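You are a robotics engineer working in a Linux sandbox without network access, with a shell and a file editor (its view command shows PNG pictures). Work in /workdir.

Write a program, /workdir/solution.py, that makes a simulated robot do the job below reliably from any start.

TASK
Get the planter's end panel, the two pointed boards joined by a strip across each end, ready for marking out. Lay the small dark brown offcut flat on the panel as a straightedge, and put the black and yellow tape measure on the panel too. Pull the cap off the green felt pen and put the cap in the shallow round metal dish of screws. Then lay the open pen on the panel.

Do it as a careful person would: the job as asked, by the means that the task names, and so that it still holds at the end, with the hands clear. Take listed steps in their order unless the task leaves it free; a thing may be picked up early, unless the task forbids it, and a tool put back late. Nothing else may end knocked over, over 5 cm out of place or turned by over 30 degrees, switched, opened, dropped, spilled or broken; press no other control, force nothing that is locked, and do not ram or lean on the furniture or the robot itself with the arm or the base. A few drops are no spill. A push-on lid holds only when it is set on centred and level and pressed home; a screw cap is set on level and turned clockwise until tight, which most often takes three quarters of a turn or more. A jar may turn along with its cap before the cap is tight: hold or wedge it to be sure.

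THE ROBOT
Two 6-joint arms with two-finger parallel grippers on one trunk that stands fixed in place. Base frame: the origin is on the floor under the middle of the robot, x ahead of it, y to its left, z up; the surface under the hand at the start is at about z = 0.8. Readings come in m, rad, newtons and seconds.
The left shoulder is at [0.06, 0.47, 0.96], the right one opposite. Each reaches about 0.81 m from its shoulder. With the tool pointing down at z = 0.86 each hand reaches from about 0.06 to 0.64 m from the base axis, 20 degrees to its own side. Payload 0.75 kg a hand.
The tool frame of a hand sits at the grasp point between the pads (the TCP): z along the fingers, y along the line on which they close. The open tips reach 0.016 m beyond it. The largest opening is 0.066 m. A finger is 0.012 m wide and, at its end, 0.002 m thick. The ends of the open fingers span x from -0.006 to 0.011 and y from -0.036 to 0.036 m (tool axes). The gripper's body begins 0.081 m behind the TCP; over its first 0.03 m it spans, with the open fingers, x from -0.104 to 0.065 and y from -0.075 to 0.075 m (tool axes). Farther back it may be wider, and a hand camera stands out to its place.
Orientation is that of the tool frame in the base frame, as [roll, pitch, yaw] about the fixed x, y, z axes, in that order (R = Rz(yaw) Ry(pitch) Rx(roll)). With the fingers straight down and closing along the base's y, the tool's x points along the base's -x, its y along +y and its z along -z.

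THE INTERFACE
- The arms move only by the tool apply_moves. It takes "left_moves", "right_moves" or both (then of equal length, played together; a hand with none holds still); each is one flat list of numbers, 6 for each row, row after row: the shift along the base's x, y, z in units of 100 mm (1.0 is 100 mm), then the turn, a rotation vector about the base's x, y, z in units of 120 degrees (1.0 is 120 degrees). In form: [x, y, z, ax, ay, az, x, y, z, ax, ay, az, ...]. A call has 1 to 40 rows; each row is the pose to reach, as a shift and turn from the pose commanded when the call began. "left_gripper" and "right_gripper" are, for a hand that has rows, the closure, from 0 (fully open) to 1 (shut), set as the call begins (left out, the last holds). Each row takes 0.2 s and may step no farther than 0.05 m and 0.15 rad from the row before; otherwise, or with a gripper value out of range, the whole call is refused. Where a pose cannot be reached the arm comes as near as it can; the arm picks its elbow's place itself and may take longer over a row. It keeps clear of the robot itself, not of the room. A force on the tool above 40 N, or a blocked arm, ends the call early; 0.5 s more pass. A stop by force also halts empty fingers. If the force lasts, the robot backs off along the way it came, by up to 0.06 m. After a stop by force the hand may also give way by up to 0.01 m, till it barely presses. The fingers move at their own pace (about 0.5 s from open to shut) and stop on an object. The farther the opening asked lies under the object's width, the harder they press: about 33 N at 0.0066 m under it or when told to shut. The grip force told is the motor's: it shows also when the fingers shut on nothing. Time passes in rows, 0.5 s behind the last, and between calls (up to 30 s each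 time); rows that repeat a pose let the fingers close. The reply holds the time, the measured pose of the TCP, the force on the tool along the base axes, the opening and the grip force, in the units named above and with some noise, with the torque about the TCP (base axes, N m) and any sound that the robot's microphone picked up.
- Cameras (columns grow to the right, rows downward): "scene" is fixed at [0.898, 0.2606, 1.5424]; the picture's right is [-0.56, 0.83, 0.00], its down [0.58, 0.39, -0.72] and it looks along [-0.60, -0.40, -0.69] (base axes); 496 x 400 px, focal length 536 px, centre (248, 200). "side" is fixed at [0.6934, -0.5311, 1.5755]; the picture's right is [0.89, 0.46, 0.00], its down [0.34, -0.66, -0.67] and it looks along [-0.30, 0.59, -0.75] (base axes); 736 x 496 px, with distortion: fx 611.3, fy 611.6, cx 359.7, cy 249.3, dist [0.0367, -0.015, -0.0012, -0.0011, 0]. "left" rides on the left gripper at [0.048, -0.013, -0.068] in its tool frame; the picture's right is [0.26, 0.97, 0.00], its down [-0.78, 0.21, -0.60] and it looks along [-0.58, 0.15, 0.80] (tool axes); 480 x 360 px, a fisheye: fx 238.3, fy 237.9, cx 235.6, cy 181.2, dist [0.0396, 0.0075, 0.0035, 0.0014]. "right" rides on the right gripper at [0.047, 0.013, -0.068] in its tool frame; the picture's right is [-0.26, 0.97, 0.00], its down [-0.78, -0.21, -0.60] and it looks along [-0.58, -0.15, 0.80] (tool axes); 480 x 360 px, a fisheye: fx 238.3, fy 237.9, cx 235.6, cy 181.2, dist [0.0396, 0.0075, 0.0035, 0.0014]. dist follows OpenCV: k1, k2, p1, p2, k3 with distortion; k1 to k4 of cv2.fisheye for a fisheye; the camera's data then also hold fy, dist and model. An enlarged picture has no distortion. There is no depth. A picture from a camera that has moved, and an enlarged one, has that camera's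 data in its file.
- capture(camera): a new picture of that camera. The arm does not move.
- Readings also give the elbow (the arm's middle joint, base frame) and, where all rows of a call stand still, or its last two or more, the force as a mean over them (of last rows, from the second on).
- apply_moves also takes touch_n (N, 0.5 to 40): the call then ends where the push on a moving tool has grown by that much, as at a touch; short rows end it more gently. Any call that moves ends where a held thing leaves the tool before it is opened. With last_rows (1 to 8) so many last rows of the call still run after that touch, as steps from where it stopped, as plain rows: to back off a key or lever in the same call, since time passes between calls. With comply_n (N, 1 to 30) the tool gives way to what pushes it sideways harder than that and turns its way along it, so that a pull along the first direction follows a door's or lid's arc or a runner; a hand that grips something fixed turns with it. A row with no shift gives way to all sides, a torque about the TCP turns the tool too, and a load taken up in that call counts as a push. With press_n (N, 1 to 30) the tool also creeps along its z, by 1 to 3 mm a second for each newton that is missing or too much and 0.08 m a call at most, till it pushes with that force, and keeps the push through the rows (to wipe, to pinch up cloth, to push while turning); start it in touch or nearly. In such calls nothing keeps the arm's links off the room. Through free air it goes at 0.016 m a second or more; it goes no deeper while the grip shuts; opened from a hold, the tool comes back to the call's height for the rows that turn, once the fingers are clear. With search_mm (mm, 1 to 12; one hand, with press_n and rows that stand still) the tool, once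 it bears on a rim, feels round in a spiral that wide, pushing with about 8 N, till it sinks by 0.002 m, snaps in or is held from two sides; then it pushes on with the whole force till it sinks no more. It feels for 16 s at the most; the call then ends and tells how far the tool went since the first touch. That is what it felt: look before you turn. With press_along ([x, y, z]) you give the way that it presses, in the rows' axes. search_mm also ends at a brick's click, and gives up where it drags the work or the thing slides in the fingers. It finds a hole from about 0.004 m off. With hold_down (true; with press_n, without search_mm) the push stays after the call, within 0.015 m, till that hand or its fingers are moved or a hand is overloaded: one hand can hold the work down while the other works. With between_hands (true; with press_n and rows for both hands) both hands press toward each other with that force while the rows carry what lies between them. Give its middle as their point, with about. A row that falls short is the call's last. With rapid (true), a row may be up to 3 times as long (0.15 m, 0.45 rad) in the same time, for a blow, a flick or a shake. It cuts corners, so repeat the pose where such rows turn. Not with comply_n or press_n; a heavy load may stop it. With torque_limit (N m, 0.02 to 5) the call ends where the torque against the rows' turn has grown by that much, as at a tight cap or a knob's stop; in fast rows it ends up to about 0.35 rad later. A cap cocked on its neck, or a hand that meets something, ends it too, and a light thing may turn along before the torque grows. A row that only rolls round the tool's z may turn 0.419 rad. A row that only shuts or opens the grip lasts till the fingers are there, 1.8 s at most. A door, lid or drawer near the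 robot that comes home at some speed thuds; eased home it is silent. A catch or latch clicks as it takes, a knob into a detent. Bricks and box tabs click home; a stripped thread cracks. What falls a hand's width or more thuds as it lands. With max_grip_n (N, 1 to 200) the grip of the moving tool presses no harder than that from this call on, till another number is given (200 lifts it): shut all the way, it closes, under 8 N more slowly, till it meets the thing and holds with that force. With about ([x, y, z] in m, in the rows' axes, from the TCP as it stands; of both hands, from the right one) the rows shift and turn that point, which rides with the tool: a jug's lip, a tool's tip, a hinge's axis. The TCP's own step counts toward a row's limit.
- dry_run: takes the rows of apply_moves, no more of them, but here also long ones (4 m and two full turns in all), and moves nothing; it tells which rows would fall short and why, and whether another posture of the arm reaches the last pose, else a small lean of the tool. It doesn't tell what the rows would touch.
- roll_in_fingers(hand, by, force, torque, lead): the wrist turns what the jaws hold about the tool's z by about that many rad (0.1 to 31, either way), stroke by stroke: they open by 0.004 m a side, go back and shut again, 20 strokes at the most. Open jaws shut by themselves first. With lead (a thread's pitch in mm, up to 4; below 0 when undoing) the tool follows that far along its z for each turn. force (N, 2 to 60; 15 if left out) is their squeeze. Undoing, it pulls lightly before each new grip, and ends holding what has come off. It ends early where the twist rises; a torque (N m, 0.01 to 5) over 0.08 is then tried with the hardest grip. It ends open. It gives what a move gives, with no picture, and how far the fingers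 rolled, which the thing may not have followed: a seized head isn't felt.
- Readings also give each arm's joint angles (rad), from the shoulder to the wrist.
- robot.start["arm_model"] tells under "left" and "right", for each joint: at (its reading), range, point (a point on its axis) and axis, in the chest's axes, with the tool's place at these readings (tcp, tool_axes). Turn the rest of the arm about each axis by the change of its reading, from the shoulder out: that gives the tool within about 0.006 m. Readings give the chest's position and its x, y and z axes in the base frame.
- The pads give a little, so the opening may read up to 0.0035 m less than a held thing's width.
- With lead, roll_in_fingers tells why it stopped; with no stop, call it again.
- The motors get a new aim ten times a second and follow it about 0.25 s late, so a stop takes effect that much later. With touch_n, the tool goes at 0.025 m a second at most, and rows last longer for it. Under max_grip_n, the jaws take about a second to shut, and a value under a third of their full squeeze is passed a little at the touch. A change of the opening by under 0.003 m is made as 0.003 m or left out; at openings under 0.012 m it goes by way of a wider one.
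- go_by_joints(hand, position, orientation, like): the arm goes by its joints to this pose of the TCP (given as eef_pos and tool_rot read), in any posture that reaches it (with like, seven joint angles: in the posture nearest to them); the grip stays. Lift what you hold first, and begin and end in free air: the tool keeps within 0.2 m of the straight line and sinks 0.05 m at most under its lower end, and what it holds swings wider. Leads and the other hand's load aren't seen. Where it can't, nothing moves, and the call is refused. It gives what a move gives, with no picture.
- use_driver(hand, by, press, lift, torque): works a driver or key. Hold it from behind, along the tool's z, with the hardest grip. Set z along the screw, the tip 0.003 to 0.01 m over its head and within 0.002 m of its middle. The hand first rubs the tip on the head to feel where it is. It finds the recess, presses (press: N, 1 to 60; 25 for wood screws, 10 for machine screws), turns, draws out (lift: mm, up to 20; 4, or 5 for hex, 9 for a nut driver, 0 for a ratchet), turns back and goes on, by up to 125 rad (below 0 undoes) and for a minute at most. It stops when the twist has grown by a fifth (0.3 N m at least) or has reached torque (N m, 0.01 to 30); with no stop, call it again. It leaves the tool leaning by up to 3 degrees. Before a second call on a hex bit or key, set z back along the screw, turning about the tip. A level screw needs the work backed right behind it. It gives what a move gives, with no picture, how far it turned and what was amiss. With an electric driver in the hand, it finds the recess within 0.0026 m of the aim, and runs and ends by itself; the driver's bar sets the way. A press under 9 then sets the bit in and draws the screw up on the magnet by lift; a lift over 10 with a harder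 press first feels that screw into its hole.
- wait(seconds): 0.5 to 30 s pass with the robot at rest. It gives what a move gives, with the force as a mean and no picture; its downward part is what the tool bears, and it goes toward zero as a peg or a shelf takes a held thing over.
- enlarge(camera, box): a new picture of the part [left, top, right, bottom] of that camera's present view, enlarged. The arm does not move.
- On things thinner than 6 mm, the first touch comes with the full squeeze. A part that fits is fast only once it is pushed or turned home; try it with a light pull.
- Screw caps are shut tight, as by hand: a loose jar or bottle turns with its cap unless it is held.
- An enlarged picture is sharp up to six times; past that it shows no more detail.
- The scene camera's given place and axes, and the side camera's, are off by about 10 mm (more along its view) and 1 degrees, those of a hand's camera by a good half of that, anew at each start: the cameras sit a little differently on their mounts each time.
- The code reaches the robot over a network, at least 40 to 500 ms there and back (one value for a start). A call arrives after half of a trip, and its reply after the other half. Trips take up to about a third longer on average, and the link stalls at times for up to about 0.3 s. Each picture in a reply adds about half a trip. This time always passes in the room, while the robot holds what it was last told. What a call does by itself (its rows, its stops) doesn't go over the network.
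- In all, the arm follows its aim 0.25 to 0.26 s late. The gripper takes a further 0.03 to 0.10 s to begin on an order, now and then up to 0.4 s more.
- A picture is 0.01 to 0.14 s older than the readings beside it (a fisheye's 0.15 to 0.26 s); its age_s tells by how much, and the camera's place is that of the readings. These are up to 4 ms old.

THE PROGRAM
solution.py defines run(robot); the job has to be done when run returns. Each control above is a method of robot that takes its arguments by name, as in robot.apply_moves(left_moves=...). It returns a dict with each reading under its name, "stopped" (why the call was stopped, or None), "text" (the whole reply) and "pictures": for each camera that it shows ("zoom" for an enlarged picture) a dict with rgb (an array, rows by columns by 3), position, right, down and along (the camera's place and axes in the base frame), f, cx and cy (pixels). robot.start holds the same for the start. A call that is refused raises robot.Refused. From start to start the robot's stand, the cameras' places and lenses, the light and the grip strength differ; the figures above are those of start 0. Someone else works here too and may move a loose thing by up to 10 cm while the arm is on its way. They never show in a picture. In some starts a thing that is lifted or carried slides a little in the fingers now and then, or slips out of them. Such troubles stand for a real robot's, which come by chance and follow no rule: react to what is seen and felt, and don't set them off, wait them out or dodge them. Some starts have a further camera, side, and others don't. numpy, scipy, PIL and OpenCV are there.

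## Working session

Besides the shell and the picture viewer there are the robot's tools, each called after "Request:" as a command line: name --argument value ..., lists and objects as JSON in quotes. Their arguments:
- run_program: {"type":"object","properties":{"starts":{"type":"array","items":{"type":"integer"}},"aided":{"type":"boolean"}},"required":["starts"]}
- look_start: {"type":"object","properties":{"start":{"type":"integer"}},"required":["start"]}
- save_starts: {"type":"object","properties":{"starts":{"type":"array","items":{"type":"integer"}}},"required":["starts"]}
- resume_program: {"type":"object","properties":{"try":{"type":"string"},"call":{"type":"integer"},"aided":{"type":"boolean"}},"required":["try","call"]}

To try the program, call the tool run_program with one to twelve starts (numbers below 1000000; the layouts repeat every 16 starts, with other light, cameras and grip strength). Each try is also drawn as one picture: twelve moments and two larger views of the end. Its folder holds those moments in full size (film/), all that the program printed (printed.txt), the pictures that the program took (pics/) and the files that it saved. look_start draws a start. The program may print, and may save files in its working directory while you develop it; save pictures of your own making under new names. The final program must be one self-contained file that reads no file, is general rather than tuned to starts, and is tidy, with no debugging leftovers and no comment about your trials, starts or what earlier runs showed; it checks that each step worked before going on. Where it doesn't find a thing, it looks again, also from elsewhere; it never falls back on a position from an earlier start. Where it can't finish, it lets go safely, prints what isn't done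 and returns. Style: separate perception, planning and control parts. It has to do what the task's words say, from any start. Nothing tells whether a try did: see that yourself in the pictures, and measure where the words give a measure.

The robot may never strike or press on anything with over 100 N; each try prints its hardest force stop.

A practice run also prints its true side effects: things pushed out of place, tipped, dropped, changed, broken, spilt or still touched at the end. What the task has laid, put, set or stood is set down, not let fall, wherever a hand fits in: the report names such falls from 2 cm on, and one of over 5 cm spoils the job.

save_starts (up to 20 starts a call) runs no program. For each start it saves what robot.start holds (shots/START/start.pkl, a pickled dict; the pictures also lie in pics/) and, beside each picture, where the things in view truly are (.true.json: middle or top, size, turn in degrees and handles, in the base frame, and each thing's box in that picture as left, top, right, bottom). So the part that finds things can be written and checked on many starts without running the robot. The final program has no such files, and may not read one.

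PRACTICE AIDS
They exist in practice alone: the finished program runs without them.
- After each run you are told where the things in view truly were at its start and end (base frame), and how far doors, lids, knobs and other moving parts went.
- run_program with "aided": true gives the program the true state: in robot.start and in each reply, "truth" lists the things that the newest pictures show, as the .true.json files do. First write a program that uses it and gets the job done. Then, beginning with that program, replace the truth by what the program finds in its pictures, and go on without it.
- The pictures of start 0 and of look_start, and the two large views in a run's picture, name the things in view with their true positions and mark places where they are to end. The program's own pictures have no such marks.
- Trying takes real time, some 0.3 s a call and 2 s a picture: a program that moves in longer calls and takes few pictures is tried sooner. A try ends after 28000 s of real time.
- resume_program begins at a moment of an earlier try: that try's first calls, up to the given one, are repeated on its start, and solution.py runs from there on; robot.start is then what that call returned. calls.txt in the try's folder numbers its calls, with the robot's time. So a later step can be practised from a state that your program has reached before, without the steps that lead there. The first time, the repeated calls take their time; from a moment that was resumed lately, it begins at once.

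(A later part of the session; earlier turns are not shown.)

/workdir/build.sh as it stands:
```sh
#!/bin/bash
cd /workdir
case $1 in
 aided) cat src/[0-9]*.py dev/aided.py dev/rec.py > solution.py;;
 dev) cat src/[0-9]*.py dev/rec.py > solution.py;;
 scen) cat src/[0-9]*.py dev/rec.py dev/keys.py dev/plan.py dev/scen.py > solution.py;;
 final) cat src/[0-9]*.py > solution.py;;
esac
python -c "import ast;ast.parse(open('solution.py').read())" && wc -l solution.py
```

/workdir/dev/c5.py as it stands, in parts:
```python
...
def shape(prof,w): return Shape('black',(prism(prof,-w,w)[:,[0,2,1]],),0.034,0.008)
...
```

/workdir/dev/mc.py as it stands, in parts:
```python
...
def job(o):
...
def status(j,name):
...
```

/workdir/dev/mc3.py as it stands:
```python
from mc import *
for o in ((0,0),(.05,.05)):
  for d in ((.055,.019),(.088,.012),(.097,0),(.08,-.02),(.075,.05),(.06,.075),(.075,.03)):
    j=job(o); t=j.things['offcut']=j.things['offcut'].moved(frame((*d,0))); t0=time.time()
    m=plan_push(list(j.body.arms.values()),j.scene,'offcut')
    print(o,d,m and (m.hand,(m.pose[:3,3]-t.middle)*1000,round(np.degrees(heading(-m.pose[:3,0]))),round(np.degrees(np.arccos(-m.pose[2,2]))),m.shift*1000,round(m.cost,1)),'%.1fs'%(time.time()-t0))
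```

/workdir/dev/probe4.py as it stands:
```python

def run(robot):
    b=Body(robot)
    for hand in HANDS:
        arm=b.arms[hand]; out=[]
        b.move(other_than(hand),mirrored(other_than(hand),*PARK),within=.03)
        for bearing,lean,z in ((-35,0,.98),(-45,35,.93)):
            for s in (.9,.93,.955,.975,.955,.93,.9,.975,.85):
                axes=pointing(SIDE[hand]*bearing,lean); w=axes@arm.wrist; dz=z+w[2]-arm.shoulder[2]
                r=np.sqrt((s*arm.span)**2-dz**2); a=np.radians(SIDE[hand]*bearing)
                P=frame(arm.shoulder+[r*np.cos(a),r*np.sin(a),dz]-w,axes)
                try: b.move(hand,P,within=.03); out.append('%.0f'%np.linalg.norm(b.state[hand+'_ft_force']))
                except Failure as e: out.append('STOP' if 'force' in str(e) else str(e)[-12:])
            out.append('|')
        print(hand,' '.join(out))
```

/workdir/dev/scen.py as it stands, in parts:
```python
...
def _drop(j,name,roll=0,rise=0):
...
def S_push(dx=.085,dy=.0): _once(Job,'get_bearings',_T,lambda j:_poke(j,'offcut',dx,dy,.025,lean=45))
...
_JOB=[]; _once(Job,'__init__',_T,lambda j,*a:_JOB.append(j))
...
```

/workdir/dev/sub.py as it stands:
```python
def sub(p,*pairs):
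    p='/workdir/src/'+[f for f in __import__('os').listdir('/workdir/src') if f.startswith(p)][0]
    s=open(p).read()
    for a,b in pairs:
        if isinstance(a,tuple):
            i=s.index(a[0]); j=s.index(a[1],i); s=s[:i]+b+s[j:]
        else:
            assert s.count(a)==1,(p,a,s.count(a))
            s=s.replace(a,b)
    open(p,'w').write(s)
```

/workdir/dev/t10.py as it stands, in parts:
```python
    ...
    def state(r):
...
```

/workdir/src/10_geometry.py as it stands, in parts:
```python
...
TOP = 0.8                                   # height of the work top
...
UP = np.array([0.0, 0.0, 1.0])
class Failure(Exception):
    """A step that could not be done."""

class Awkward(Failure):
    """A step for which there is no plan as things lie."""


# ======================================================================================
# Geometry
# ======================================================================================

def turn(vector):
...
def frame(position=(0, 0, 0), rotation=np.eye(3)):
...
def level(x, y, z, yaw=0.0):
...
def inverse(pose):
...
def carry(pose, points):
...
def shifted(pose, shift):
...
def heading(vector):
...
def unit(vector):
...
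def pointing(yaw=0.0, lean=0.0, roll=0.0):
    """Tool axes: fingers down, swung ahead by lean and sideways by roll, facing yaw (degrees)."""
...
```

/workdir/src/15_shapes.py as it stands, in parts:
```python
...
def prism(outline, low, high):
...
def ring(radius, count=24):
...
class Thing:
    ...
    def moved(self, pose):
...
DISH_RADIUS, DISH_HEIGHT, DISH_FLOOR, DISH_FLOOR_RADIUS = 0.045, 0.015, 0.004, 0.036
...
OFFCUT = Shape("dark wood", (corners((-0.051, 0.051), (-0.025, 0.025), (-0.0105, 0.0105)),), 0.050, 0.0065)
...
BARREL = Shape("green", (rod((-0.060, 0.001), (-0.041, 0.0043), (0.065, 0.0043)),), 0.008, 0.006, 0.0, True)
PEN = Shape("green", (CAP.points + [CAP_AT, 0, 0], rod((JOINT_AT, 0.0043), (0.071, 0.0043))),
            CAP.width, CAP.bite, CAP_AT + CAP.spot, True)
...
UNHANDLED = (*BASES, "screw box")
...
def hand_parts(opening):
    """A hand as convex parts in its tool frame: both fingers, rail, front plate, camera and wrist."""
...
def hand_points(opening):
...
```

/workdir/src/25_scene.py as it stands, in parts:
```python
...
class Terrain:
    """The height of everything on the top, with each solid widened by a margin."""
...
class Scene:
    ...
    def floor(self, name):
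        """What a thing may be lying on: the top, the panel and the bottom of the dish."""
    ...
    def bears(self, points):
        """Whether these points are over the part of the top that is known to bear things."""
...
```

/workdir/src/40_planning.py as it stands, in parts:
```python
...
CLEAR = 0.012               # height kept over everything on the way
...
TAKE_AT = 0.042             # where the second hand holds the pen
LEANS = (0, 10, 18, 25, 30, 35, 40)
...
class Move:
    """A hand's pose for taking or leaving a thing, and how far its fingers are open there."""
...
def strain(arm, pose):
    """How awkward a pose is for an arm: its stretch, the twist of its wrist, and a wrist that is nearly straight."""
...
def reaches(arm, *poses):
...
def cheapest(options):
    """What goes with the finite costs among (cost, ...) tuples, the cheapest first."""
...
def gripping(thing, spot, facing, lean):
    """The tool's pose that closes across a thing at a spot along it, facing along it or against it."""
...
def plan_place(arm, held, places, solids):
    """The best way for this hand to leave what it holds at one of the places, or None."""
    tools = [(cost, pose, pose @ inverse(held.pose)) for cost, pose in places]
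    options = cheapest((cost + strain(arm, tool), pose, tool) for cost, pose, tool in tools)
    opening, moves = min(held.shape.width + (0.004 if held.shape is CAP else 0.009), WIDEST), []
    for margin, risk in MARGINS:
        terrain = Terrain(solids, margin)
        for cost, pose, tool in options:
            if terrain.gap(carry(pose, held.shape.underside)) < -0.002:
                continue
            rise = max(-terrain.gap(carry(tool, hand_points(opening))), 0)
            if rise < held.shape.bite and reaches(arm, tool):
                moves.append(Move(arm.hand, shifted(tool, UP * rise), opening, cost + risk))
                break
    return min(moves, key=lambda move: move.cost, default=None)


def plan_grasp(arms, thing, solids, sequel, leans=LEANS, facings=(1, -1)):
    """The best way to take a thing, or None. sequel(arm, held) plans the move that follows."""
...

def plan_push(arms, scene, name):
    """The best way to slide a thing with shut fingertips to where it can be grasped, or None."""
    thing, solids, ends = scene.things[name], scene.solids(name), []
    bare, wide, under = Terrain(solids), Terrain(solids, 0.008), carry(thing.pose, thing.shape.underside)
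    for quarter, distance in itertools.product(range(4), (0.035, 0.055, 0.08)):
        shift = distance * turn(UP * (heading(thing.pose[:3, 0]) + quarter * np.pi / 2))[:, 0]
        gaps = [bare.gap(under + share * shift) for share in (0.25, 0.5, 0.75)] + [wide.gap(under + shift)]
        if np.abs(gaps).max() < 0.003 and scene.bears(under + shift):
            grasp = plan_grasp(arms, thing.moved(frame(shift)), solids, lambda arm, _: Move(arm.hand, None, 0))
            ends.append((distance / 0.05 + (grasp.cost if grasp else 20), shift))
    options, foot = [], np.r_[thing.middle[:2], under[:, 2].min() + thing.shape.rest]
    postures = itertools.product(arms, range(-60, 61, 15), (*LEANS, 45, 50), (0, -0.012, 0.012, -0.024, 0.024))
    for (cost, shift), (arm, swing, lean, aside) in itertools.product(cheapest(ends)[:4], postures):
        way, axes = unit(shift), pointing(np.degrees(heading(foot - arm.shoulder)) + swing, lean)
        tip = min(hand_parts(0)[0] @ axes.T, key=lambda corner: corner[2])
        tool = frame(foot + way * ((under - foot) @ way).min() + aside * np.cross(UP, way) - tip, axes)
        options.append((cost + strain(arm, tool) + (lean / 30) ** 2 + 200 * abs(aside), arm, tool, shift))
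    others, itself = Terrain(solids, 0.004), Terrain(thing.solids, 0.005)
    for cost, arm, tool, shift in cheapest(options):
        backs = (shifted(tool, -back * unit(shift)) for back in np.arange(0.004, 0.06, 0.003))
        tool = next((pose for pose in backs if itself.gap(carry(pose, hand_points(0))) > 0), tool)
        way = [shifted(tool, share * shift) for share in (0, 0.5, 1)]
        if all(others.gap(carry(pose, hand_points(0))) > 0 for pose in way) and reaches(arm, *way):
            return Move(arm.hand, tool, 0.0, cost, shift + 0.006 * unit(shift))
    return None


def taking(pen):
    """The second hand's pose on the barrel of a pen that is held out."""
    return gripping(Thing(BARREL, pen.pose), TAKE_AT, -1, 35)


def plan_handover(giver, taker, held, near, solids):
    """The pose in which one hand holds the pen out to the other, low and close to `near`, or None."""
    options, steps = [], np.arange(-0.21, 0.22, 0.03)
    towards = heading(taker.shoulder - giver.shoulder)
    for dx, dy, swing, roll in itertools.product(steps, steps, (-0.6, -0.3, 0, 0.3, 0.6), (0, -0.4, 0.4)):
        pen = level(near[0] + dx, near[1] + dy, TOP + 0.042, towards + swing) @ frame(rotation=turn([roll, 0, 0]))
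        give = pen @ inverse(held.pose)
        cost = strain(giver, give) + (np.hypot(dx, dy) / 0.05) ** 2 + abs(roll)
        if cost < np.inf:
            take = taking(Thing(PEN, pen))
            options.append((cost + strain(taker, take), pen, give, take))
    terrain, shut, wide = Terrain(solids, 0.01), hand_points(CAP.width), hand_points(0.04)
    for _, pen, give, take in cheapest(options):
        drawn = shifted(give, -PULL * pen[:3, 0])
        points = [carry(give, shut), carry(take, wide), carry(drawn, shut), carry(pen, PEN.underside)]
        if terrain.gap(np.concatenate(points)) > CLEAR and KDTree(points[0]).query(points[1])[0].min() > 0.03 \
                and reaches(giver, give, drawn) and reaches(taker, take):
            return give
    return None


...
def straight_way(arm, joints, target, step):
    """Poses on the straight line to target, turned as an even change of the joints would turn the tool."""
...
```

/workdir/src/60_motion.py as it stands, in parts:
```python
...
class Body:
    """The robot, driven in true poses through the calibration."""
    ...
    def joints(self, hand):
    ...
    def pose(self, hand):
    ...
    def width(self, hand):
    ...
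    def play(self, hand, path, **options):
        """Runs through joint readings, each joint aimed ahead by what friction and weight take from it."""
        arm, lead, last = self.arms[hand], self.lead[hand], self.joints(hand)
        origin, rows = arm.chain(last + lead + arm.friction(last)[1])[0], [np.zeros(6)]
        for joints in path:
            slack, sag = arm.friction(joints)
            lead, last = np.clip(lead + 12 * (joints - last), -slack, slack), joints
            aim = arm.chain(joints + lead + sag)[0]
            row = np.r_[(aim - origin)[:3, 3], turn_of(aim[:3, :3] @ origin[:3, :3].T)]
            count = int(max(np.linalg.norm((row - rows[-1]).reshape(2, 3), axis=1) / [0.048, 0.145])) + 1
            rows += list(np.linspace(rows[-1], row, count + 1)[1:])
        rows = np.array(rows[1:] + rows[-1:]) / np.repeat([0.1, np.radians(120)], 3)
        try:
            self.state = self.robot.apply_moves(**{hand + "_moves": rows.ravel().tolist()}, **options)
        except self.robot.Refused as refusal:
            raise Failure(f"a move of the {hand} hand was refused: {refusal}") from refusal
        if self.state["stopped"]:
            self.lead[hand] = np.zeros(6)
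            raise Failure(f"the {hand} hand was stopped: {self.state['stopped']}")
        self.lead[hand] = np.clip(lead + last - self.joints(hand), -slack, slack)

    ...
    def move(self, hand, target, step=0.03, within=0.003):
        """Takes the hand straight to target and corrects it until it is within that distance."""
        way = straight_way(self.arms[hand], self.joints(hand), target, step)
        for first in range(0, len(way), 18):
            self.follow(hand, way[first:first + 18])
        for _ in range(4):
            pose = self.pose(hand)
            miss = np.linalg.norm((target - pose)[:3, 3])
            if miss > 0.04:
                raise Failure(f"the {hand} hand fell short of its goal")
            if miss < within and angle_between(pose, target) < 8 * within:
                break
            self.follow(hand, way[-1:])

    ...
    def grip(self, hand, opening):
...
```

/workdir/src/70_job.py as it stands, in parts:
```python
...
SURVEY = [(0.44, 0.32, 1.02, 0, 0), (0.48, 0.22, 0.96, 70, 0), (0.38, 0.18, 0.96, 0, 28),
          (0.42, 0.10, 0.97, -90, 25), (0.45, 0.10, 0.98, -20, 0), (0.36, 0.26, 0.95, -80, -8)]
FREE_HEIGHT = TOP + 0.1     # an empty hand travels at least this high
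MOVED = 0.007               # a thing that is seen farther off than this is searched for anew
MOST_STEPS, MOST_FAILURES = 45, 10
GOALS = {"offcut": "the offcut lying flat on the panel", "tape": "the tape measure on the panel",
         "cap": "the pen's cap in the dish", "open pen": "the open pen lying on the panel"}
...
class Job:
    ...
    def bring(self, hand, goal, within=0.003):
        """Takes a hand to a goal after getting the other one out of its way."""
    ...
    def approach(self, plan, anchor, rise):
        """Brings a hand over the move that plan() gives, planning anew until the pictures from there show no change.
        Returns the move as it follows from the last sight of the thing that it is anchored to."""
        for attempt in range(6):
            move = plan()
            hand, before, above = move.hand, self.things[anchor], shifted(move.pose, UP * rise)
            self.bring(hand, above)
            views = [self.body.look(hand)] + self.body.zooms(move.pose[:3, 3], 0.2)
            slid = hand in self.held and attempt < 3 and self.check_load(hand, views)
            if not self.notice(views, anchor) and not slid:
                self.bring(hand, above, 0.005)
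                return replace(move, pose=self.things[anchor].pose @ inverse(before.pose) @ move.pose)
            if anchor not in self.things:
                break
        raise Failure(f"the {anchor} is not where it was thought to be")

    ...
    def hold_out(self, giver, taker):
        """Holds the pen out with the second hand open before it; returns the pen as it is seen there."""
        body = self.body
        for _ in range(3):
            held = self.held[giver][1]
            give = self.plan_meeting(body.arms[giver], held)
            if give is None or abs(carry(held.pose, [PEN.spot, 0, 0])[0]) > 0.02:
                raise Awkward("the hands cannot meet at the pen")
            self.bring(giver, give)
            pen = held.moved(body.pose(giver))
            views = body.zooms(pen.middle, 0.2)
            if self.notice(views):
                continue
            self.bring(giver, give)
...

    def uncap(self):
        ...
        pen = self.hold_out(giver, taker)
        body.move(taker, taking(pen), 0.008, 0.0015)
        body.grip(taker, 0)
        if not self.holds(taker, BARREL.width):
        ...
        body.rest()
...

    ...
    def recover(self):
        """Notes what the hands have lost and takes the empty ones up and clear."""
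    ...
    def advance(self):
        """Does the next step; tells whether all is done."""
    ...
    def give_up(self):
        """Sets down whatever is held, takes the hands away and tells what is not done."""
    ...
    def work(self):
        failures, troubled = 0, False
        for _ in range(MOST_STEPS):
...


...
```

```bash
cd /workdir/dev && python - <<'E'
from sub import sub
sub('10',('''class Awkward(Failure):
    """A step for which there is no plan as things lie."""
''','''class Awkward(Failure):
    """A step for which there is no plan as things lie."""


class Bump(Failure):
    """A hand has met something where the way should be free."""
'''))
sub('40',(('def plan_push(','def taking('),'''def plan_stroke(arms, thing, shift, solids):
    """The best way for shut fingertips to get behind a thing and slide it by shift, or None."""
    way, options = unit(shift), []
    for arm, swing, lean, aside in itertools.product(arms, range(-60, 61, 15), (*LEANS, 45, 50), (0, -0.012, 0.012)):
        axes = pointing(np.degrees(heading(thing.middle - arm.shoulder)) + swing, lean)
        tip = min(hand_parts(0)[0] @ axes.T, key=lambda corner: corner[2])
        tool = frame(thing.middle + aside * np.cross(UP, way) - tip, axes)
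        cost = strain(arm, shifted(tool, -0.04 * way)) + strain(arm, shifted(tool, shift))
        options.append((cost + (lean / 30) ** 2 + 200 * abs(aside), arm, tool))
    others, itself, points = Terrain(solids, 0.004), Terrain(thing.solids, 0.005), hand_points(0)
    for cost, arm, tool in cheapest(options):
        near = carry(tool, points[points[:, 2] > -0.065])
        back = next((back for back in np.arange(0.01, 0.1, 0.003) if itself.gap(near - back * way) > 0), 0.1)
        poses = [shifted(tool, share * shift - back * way) for share in (0, 0.5, 1)]
        if all(others.gap(carry(pose, points)) > 0 for pose in poses) and reaches(arm, *poses):
            return Move(arm.hand, poses[0], 0.0, cost, shift + 0.006 * way)
    return None


def plan_push(arms, scene, name):
    """A stroke that slides a thing to where it can be grasped, or None."""
    thing, solids, ends = scene.things[name], scene.solids(name), []
    bare, wide, under = Terrain(solids), Terrain(solids, 0.008), carry(thing.pose, thing.shape.underside)
    for quarter, slant, distance in itertools.product(range(4), (0, -0.3, 0.3), (0.035, 0.055, 0.08)):
        shift = distance * turn(UP * (heading(thing.pose[:3, 0]) + quarter * np.pi / 2 + slant))[:, 0]
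        gaps = [bare.gap(under + share * shift) for share in (0.25, 0.5, 0.75)] + [wide.gap(under + shift)]
        if min(gaps) > -0.003 and scene.bears(under + shift):
            end = thing.moved(frame(shift - UP * gaps[-1]))
            grasp = plan_grasp(arms, end, solids, lambda arm, held: Move(arm.hand, held.pose, 0))
            ends.append((distance / 0.05 + 3 * abs(slant) + (grasp.cost if grasp else np.inf), shift))
    return next(filter(None, (plan_stroke(arms, thing, shift, solids) for _, shift in cheapest(ends))), None)


'''),
('''    return gripping(Thing(BARREL, pen.pose), TAKE_AT, -1, 35)''','''    return shifted(gripping(Thing(BARREL, pen.pose), TAKE_AT, -1, 35), -UP * 0.002)'''),
(('    options, steps = [], np.arange(-0.21','    terrain, shut, wide'),'''    options, steps = [], np.arange(-0.15, 0.16, 0.03)
    towards = heading(taker.shoulder - giver.shoulder)
    for dx, dy, rise, swing, roll in itertools.product(steps, steps, (0, 0.02), np.arange(-0.6, 0.7, 0.3), (0, -0.4, 0.4)):
        pen = level(near[0] + dx, near[1] + dy, TOP + 0.044 + rise, towards + swing) @ frame(rotation=turn([roll, 0, 0]))
        give = pen @ inverse(held.pose)
        cost = strain(giver, give) + (np.hypot(dx, dy) / 0.05) ** 2 + 50 * rise + abs(roll)
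        if cost < np.inf:
            take = taking(Thing(PEN, pen))
            options.append((cost + 3 * strain(taker, take), pen, give, take))
'''),
('''            rise = max(-terrain.gap(carry(tool, hand_points(opening))), 0)
            if rise < held.shape.bite and reaches(arm, tool):''','''            points = carry(tool, hand_points(opening))
            rise, jut = max(-terrain.gap(points), 0), pose[2, 3] - held.shape.rest - points[:, 2].min()
            if rise < np.clip(jut + 0.004, held.shape.bite, 0.018) and reaches(arm, tool):'''))
sub('60',('''                raise Failure(f"the {hand} hand fell short of its goal")''','''                raise Bump(f"the {hand} hand fell short of its goal")'''),
('''            raise Failure(f"the {hand} hand was stopped: {self.state['stopped']}")''','''            kind = Failure if "left the tool" in self.state["stopped"] else Bump
            raise kind(f"the {hand} hand was stopped: {self.state['stopped']}")'''))
sub('70',('(0.45, 0.10, 0.98, -20, 0)','(0.44, 0.12, 0.97, -20, 6)'),
('MOST_STEPS, MOST_FAILURES = 45, 10','MOST_STEPS, MOST_FAILURES, MOST_BUMPS = 45, 10, 4'),
('''            self.bring(hand, above)
''','''            gap = Terrain(self.scene.solids(), 0.006).gap(carry(above, hand_points(round(self.body.width(hand), 3))))
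            if hand not in self.held and gap < CLEAR:
                self.body.grip(hand, move.opening)
            self.bring(hand, above)
'''),
('''        body.move(taker, taking(pen), 0.008, 0.0015)
''','''        for _ in range(3):
            body.move(taker, taking(pen), 0.008, 0.0025)
            if (np.abs(carry(inverse(pen.pose), body.pose(taker)[:3, 3]) - carry(inverse(pen.pose), taking(pen)[:3, 3])) < [0.008, 0.004, 0.0035]).all():
                break
'''),
(('        failures, troubled = 0, False','def run('),'''        failures, troubled = [], False
        for _ in range(MOST_STEPS):
            try:
                if troubled:
                    self.recover()
                troubled = False
                if self.advance():
                    print("Done: the panel is ready for marking out")
                    return
            except Failure as failure:
                print(f"{failure}; trying again")
                failures, troubled = failures + [type(failure)], True
                if len(failures) == MOST_FAILURES or failures.count(Bump) == MOST_BUMPS:
                    break
        self.give_up()


'''))
E
python h5.py; python mc3.py; cat > mc5.py <<'E'
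from mc import *
for o in ((0,0),(.05,.05),(0,.05)):
  for x in (-.15,-.1,-.05,0,.05,.1):
    r=[]
    for gap,yaw in ((.001,0),(.004,0),(.007,-3),(.012,0)):
      j=job(o); p=j.things['panel'].middle; t=j.things['offcut']=Thing(OFFCUT,level(p[0]+x,p[1]+.089+.025+gap,TOP+OFFCUT.rest,np.radians(yaw))); t0=time.time()
      s=status(j,'offcut')
      if s=='D':
        m=plan_push(list(j.body.arms.values()),j.scene,'offcut'); s+=f' {m.hand[0]} {(m.shift[:2]*1000).round()} y{np.degrees(heading(-m.pose[:3,0])):.0f} l{np.degrees(np.arccos(-m.pose[2,2])):.0f}'
      r.append('%-32s'%(s+' %.0fs'%(time.time()-t0)))
    print(o,x,*r)
E
python mc5.py
```

```text
(0, 0) left PEN [410.  60. 864.] -107.2 stretch giver 0.793 taker 0.814 place ('BARREL [464.8 -76.3 827. ] 180.0', np.float64(0.1), '0.776') 10.5s
(0.05, 0.05) left PEN [430.  80. 864.] -107.2 stretch giver 0.804 taker 0.859 place ('BARREL [514.8 -37.9 827. ] 180.0', np.float64(0.7), '0.875') 6.4s
(0, 0.05) left PEN [380. 110. 864.] -107.2 stretch giver 0.710 taker 0.852 place ('BARREL [464.8 -26.3 827. ] 180.0', np.float64(0.2), '0.847') 7.7s
['0.799', '0.871', '0.673', '0.822', '0.890', '0.709']
(0, 0) (0.055, 0.019) ('left', array([43.3, -0.1, 17. ]), -20, 35, array([-61.,   0.,   0.]), np.float64(1.8)) 0.3s
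(0, 0) (0.088, 0.012) ('left', array([ 46.4, -11.8,  16.8]), -4, 45, array([-86.,   0.,   0.]), np.float64(6.2)) 0.3s
(0, 0) (0.097, 0) None 0.6s
(0, 0) (0.08, -0.02) ('left', array([46.4,  0.3, 16.8]), -7, 45, array([-86.,   0.,   0.]), np.float64(4.0)) 0.2s
(0, 0) (0.075, 0.05) ('left', array([43.3, 11.9, 17. ]), -17, 35, array([-41.,   0.,   0.]), np.float64(4.1)) 0.3s
(0, 0) (0.06, 0.075) ('left', array([  2.8, -68.7,  16.6]), -31, 25, array([ 0., 41.,  0.]), np.float64(1.0)) 0.3s
(0, 0) (0.075, 0.03) ('left', array([ 41.9, -11.9,  16.9]), -3, 40, array([-86.,   0.,   0.]), np.float64(5.3)) 0.4s
(0.05, 0.05) (0.055, 0.019) ('left', array([44.9,  0.3, 16.9]), -14, 40, array([-86.,   0.,   0.]), np.float64(2.5)) 0.4s
(0.05, 0.05) (0.088, 0.012) ('left', array([ 47.9, -12.1,  16.5]), 2, 50, array([-86.,   0.,   0.]), np.float64(7.2)) 0.3s
(0.05, 0.05) (0.097, 0) ('left', array([ 47.9, -12.1,  16.5]), 1, 50, array([-86.,   0.,   0.]), np.float64(8.0)) 0.2s
(0.05, 0.05) (0.08, -0.02) ('left', array([47.9,  0.1, 16.5]), -1, 50, array([-86.,   0.,   0.]), np.float64(4.8)) 0.2s
(0.05, 0.05) (0.075, 0.05) ('left', array([41.9, 12.2, 16.9]), -11, 40, array([-41.,   0.,   0.]), np.float64(4.7)) 0.3s
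(0.05, 0.05) (0.06, 0.075) ('left', array([  1.7, -70.7,  16.9]), -24, 30, array([ 0., 41.,  0.]), np.float64(1.3)) 0.2s
(0.05, 0.05) (0.075, 0.03) ('left', array([ 41.9, -12.1,  16.9]), 3, 40, array([-86.,   0.,   0.]), np.float64(6.3)) 0.4s
(0, 0) -0.15 D l [82. 25.] y-84 l18 5s        D l [82. 25.] y-69 l18 5s        D l [83. 21.] y-54 l18 5s        D l [58. 18.] y-53 l10 5s       
(0, 0) -0.1 D l [82. 25.] y-65 l25 5s        D l [82. 25.] y-50 l25 5s        D l [83. 21.] y-64 l30 4s        D l [58. 18.] y-79 l25 4s       
(0, 0) -0.05 D l [82. 25.] y-46 l30 6s        D l [-58.  18.] y-46 l30 6s      D l [-57.  21.] y-46 l30 5s      D l [58. 18.] y-45 l30 6s       
(0, 0) 0 D l [-82.  25.] y-28 l35 3s      D l [-82.  25.] y-28 l35 4s      D l [-57.  21.] y-27 l35 4s      D l [-58.  18.] y-27 l40 4s     
(0, 0) 0.05 # 1s                             # 1s                             # 2s                             # 2s                            
(0, 0) 0.1 # 0s                             # 0s                             # 0s                             # 0s                            
(0.05, 0.05) -0.15 D l [82. 25.] y-1 l18 4s         D l [82. 25.] y-46 l18 4s        D l [83. 21.] y-46 l18 4s        D l [58. 18.] y-45 l10 4s       
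(0.05, 0.05) -0.1 D l [82. 25.] y-42 l25 4s        D l [82. 25.] y-42 l25 4s        D l [83. 21.] y-27 l35 4s        D l [58. 18.] y-72 l25 4s       
(0.05, 0.05) -0.05 D l [82. 25.] y-24 l35 6s        D l [-58.  18.] y-39 l30 6s      D l [-57.  21.] y-39 l30 4s      D l [-39.  12.] y-38 l30 6s     
(0.05, 0.05) 0 D l [-82.  25.] y-21 l35 3s      D l [-82.  25.] y-21 l35 3s      D l [-57.  21.] y-21 l40 3s      D l [-58.  18.] y-21 l40 3s     
(0.05, 0.05) 0.05 # 1s                             # 1s                             # 1s                             # 2s                            
(0.05, 0.05) 0.1 # 0s                             # 0s                             # 0s                             # 0s                            
(0, 0.05) -0.15 D l [82. 25.] y-5 l10 5s         D l [82. 25.] y-80 l10 5s        D l [83. 21.] y-50 l10 5s        D l [58. 18.] y-50 l0 5s        
(0, 0.05) -0.1 D l [82. 25.] y-76 l18 5s        D l [82. 25.] y-46 l18 5s        D l [83. 21.] y-76 l25 4s        D l [39. 12.] y-90 l18 4s       
(0, 0.05) -0.05 D l [82. 25.] y-42 l25 7s        D l [82. 25.] y-42 l25 7s        D l [-57.  21.] y-42 l25 5s      D l [-39.  12.] y-42 l25 6s     
(0, 0.05) 0 D l [-82.  25.] y-24 l30 5s      D l [-82.  25.] y-24 l30 5s      D l [-57.  21.] y-39 l30 4s      D l [-58.  18.] y-23 l30 4s     
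(0, 0.05) 0.05 D l [-82.  25.] y-21 l35 3s      # 3s                             # 3s                             D l [-58.  18.] y-21 l40 2s     
(0, 0.05) 0.1 # 1s                             # 1s                             # 1s                             # 1s                            
```

```bash
cd /workdir/dev && python - <<'E'
from sub import sub
sub('25',(('    def floor(self','    def bears'),'''    def floor(self, name):
        """What a thing may be lying on: the top, the panel, the offcut and the bottom of the dish."""
        under = {other: thing for other, thing in self.things.items() if other != name and name not in UNHANDLED}
        solids = [solid for other in ("panel", "offcut") if other in under for solid in under[other].solids]
        if "dish" in under:
            solids.append(under["dish"].middle + prism(ring(DISH_RADIUS), 0, DISH_FLOOR))
        return Terrain(solids, 0.002)

'''))
sub('70',(('''        for _ in range(3):
            body.move(taker''','        body.grip(taker, 0)\n'),'''        goal = taking(pen)
        for _ in range(3):
            body.move(taker, goal, 0.008, 0.0025)
            if (np.abs((body.pose(taker) - goal)[:3, 3] @ pen.pose[:3, :3]) < [0.008, 0.004, 0.0035]).all():
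                break
'''))
E
cat >> scen.py <<'E'
def S_slip(name,frac):
    g=Body.move; st=[0]
    def f(b,h,t,*a,**k):
        if not st[0] and h in b.held and b.held[h][0]==name and np.linalg.norm((t-b.pose(h))[:2,3])>.04:
            st[0]=1; way=straight_way(b.arms[h],b.joints(h),t,.01); g(b,h,way[int(frac*(len(way)-1))],.02,.03); _drop(_JOB[0],name)
            raise Failure('FAULT slip')
        return g(b,h,t,*a,**k)
    Body.move=f
def S_only(*names):
    for k in list(GOALS):
        if k not in names: GOALS.pop(k)
E
cat > plan.py <<'E'
_PLAN={0:'S_push();S_only("offcut")',1:'S_slip("offcut",.3);S_only("offcut")',3:'S_slip("offcut",.4);S_only("offcut")',4:'S_slip("offcut",.5);S_only("offcut")',
5:'S_slip("offcut",.6);S_only("offcut")',6:'S_slip("offcut",.7);S_only("offcut")',7:'S_slip("offcut",.8);S_only("offcut")',9:'S_slip("offcut",.55);S_only("offcut")',
10:'S_slip("tape",.4);S_only("tape")',11:'S_slip("tape",.55);S_only("tape")',12:'S_slip("tape",.7);S_only("tape")',13:'S_slip("tape",.62);S_only("tape")'}
E
cd .. && ./build.sh scen
```

```text
1928 solution.py
```

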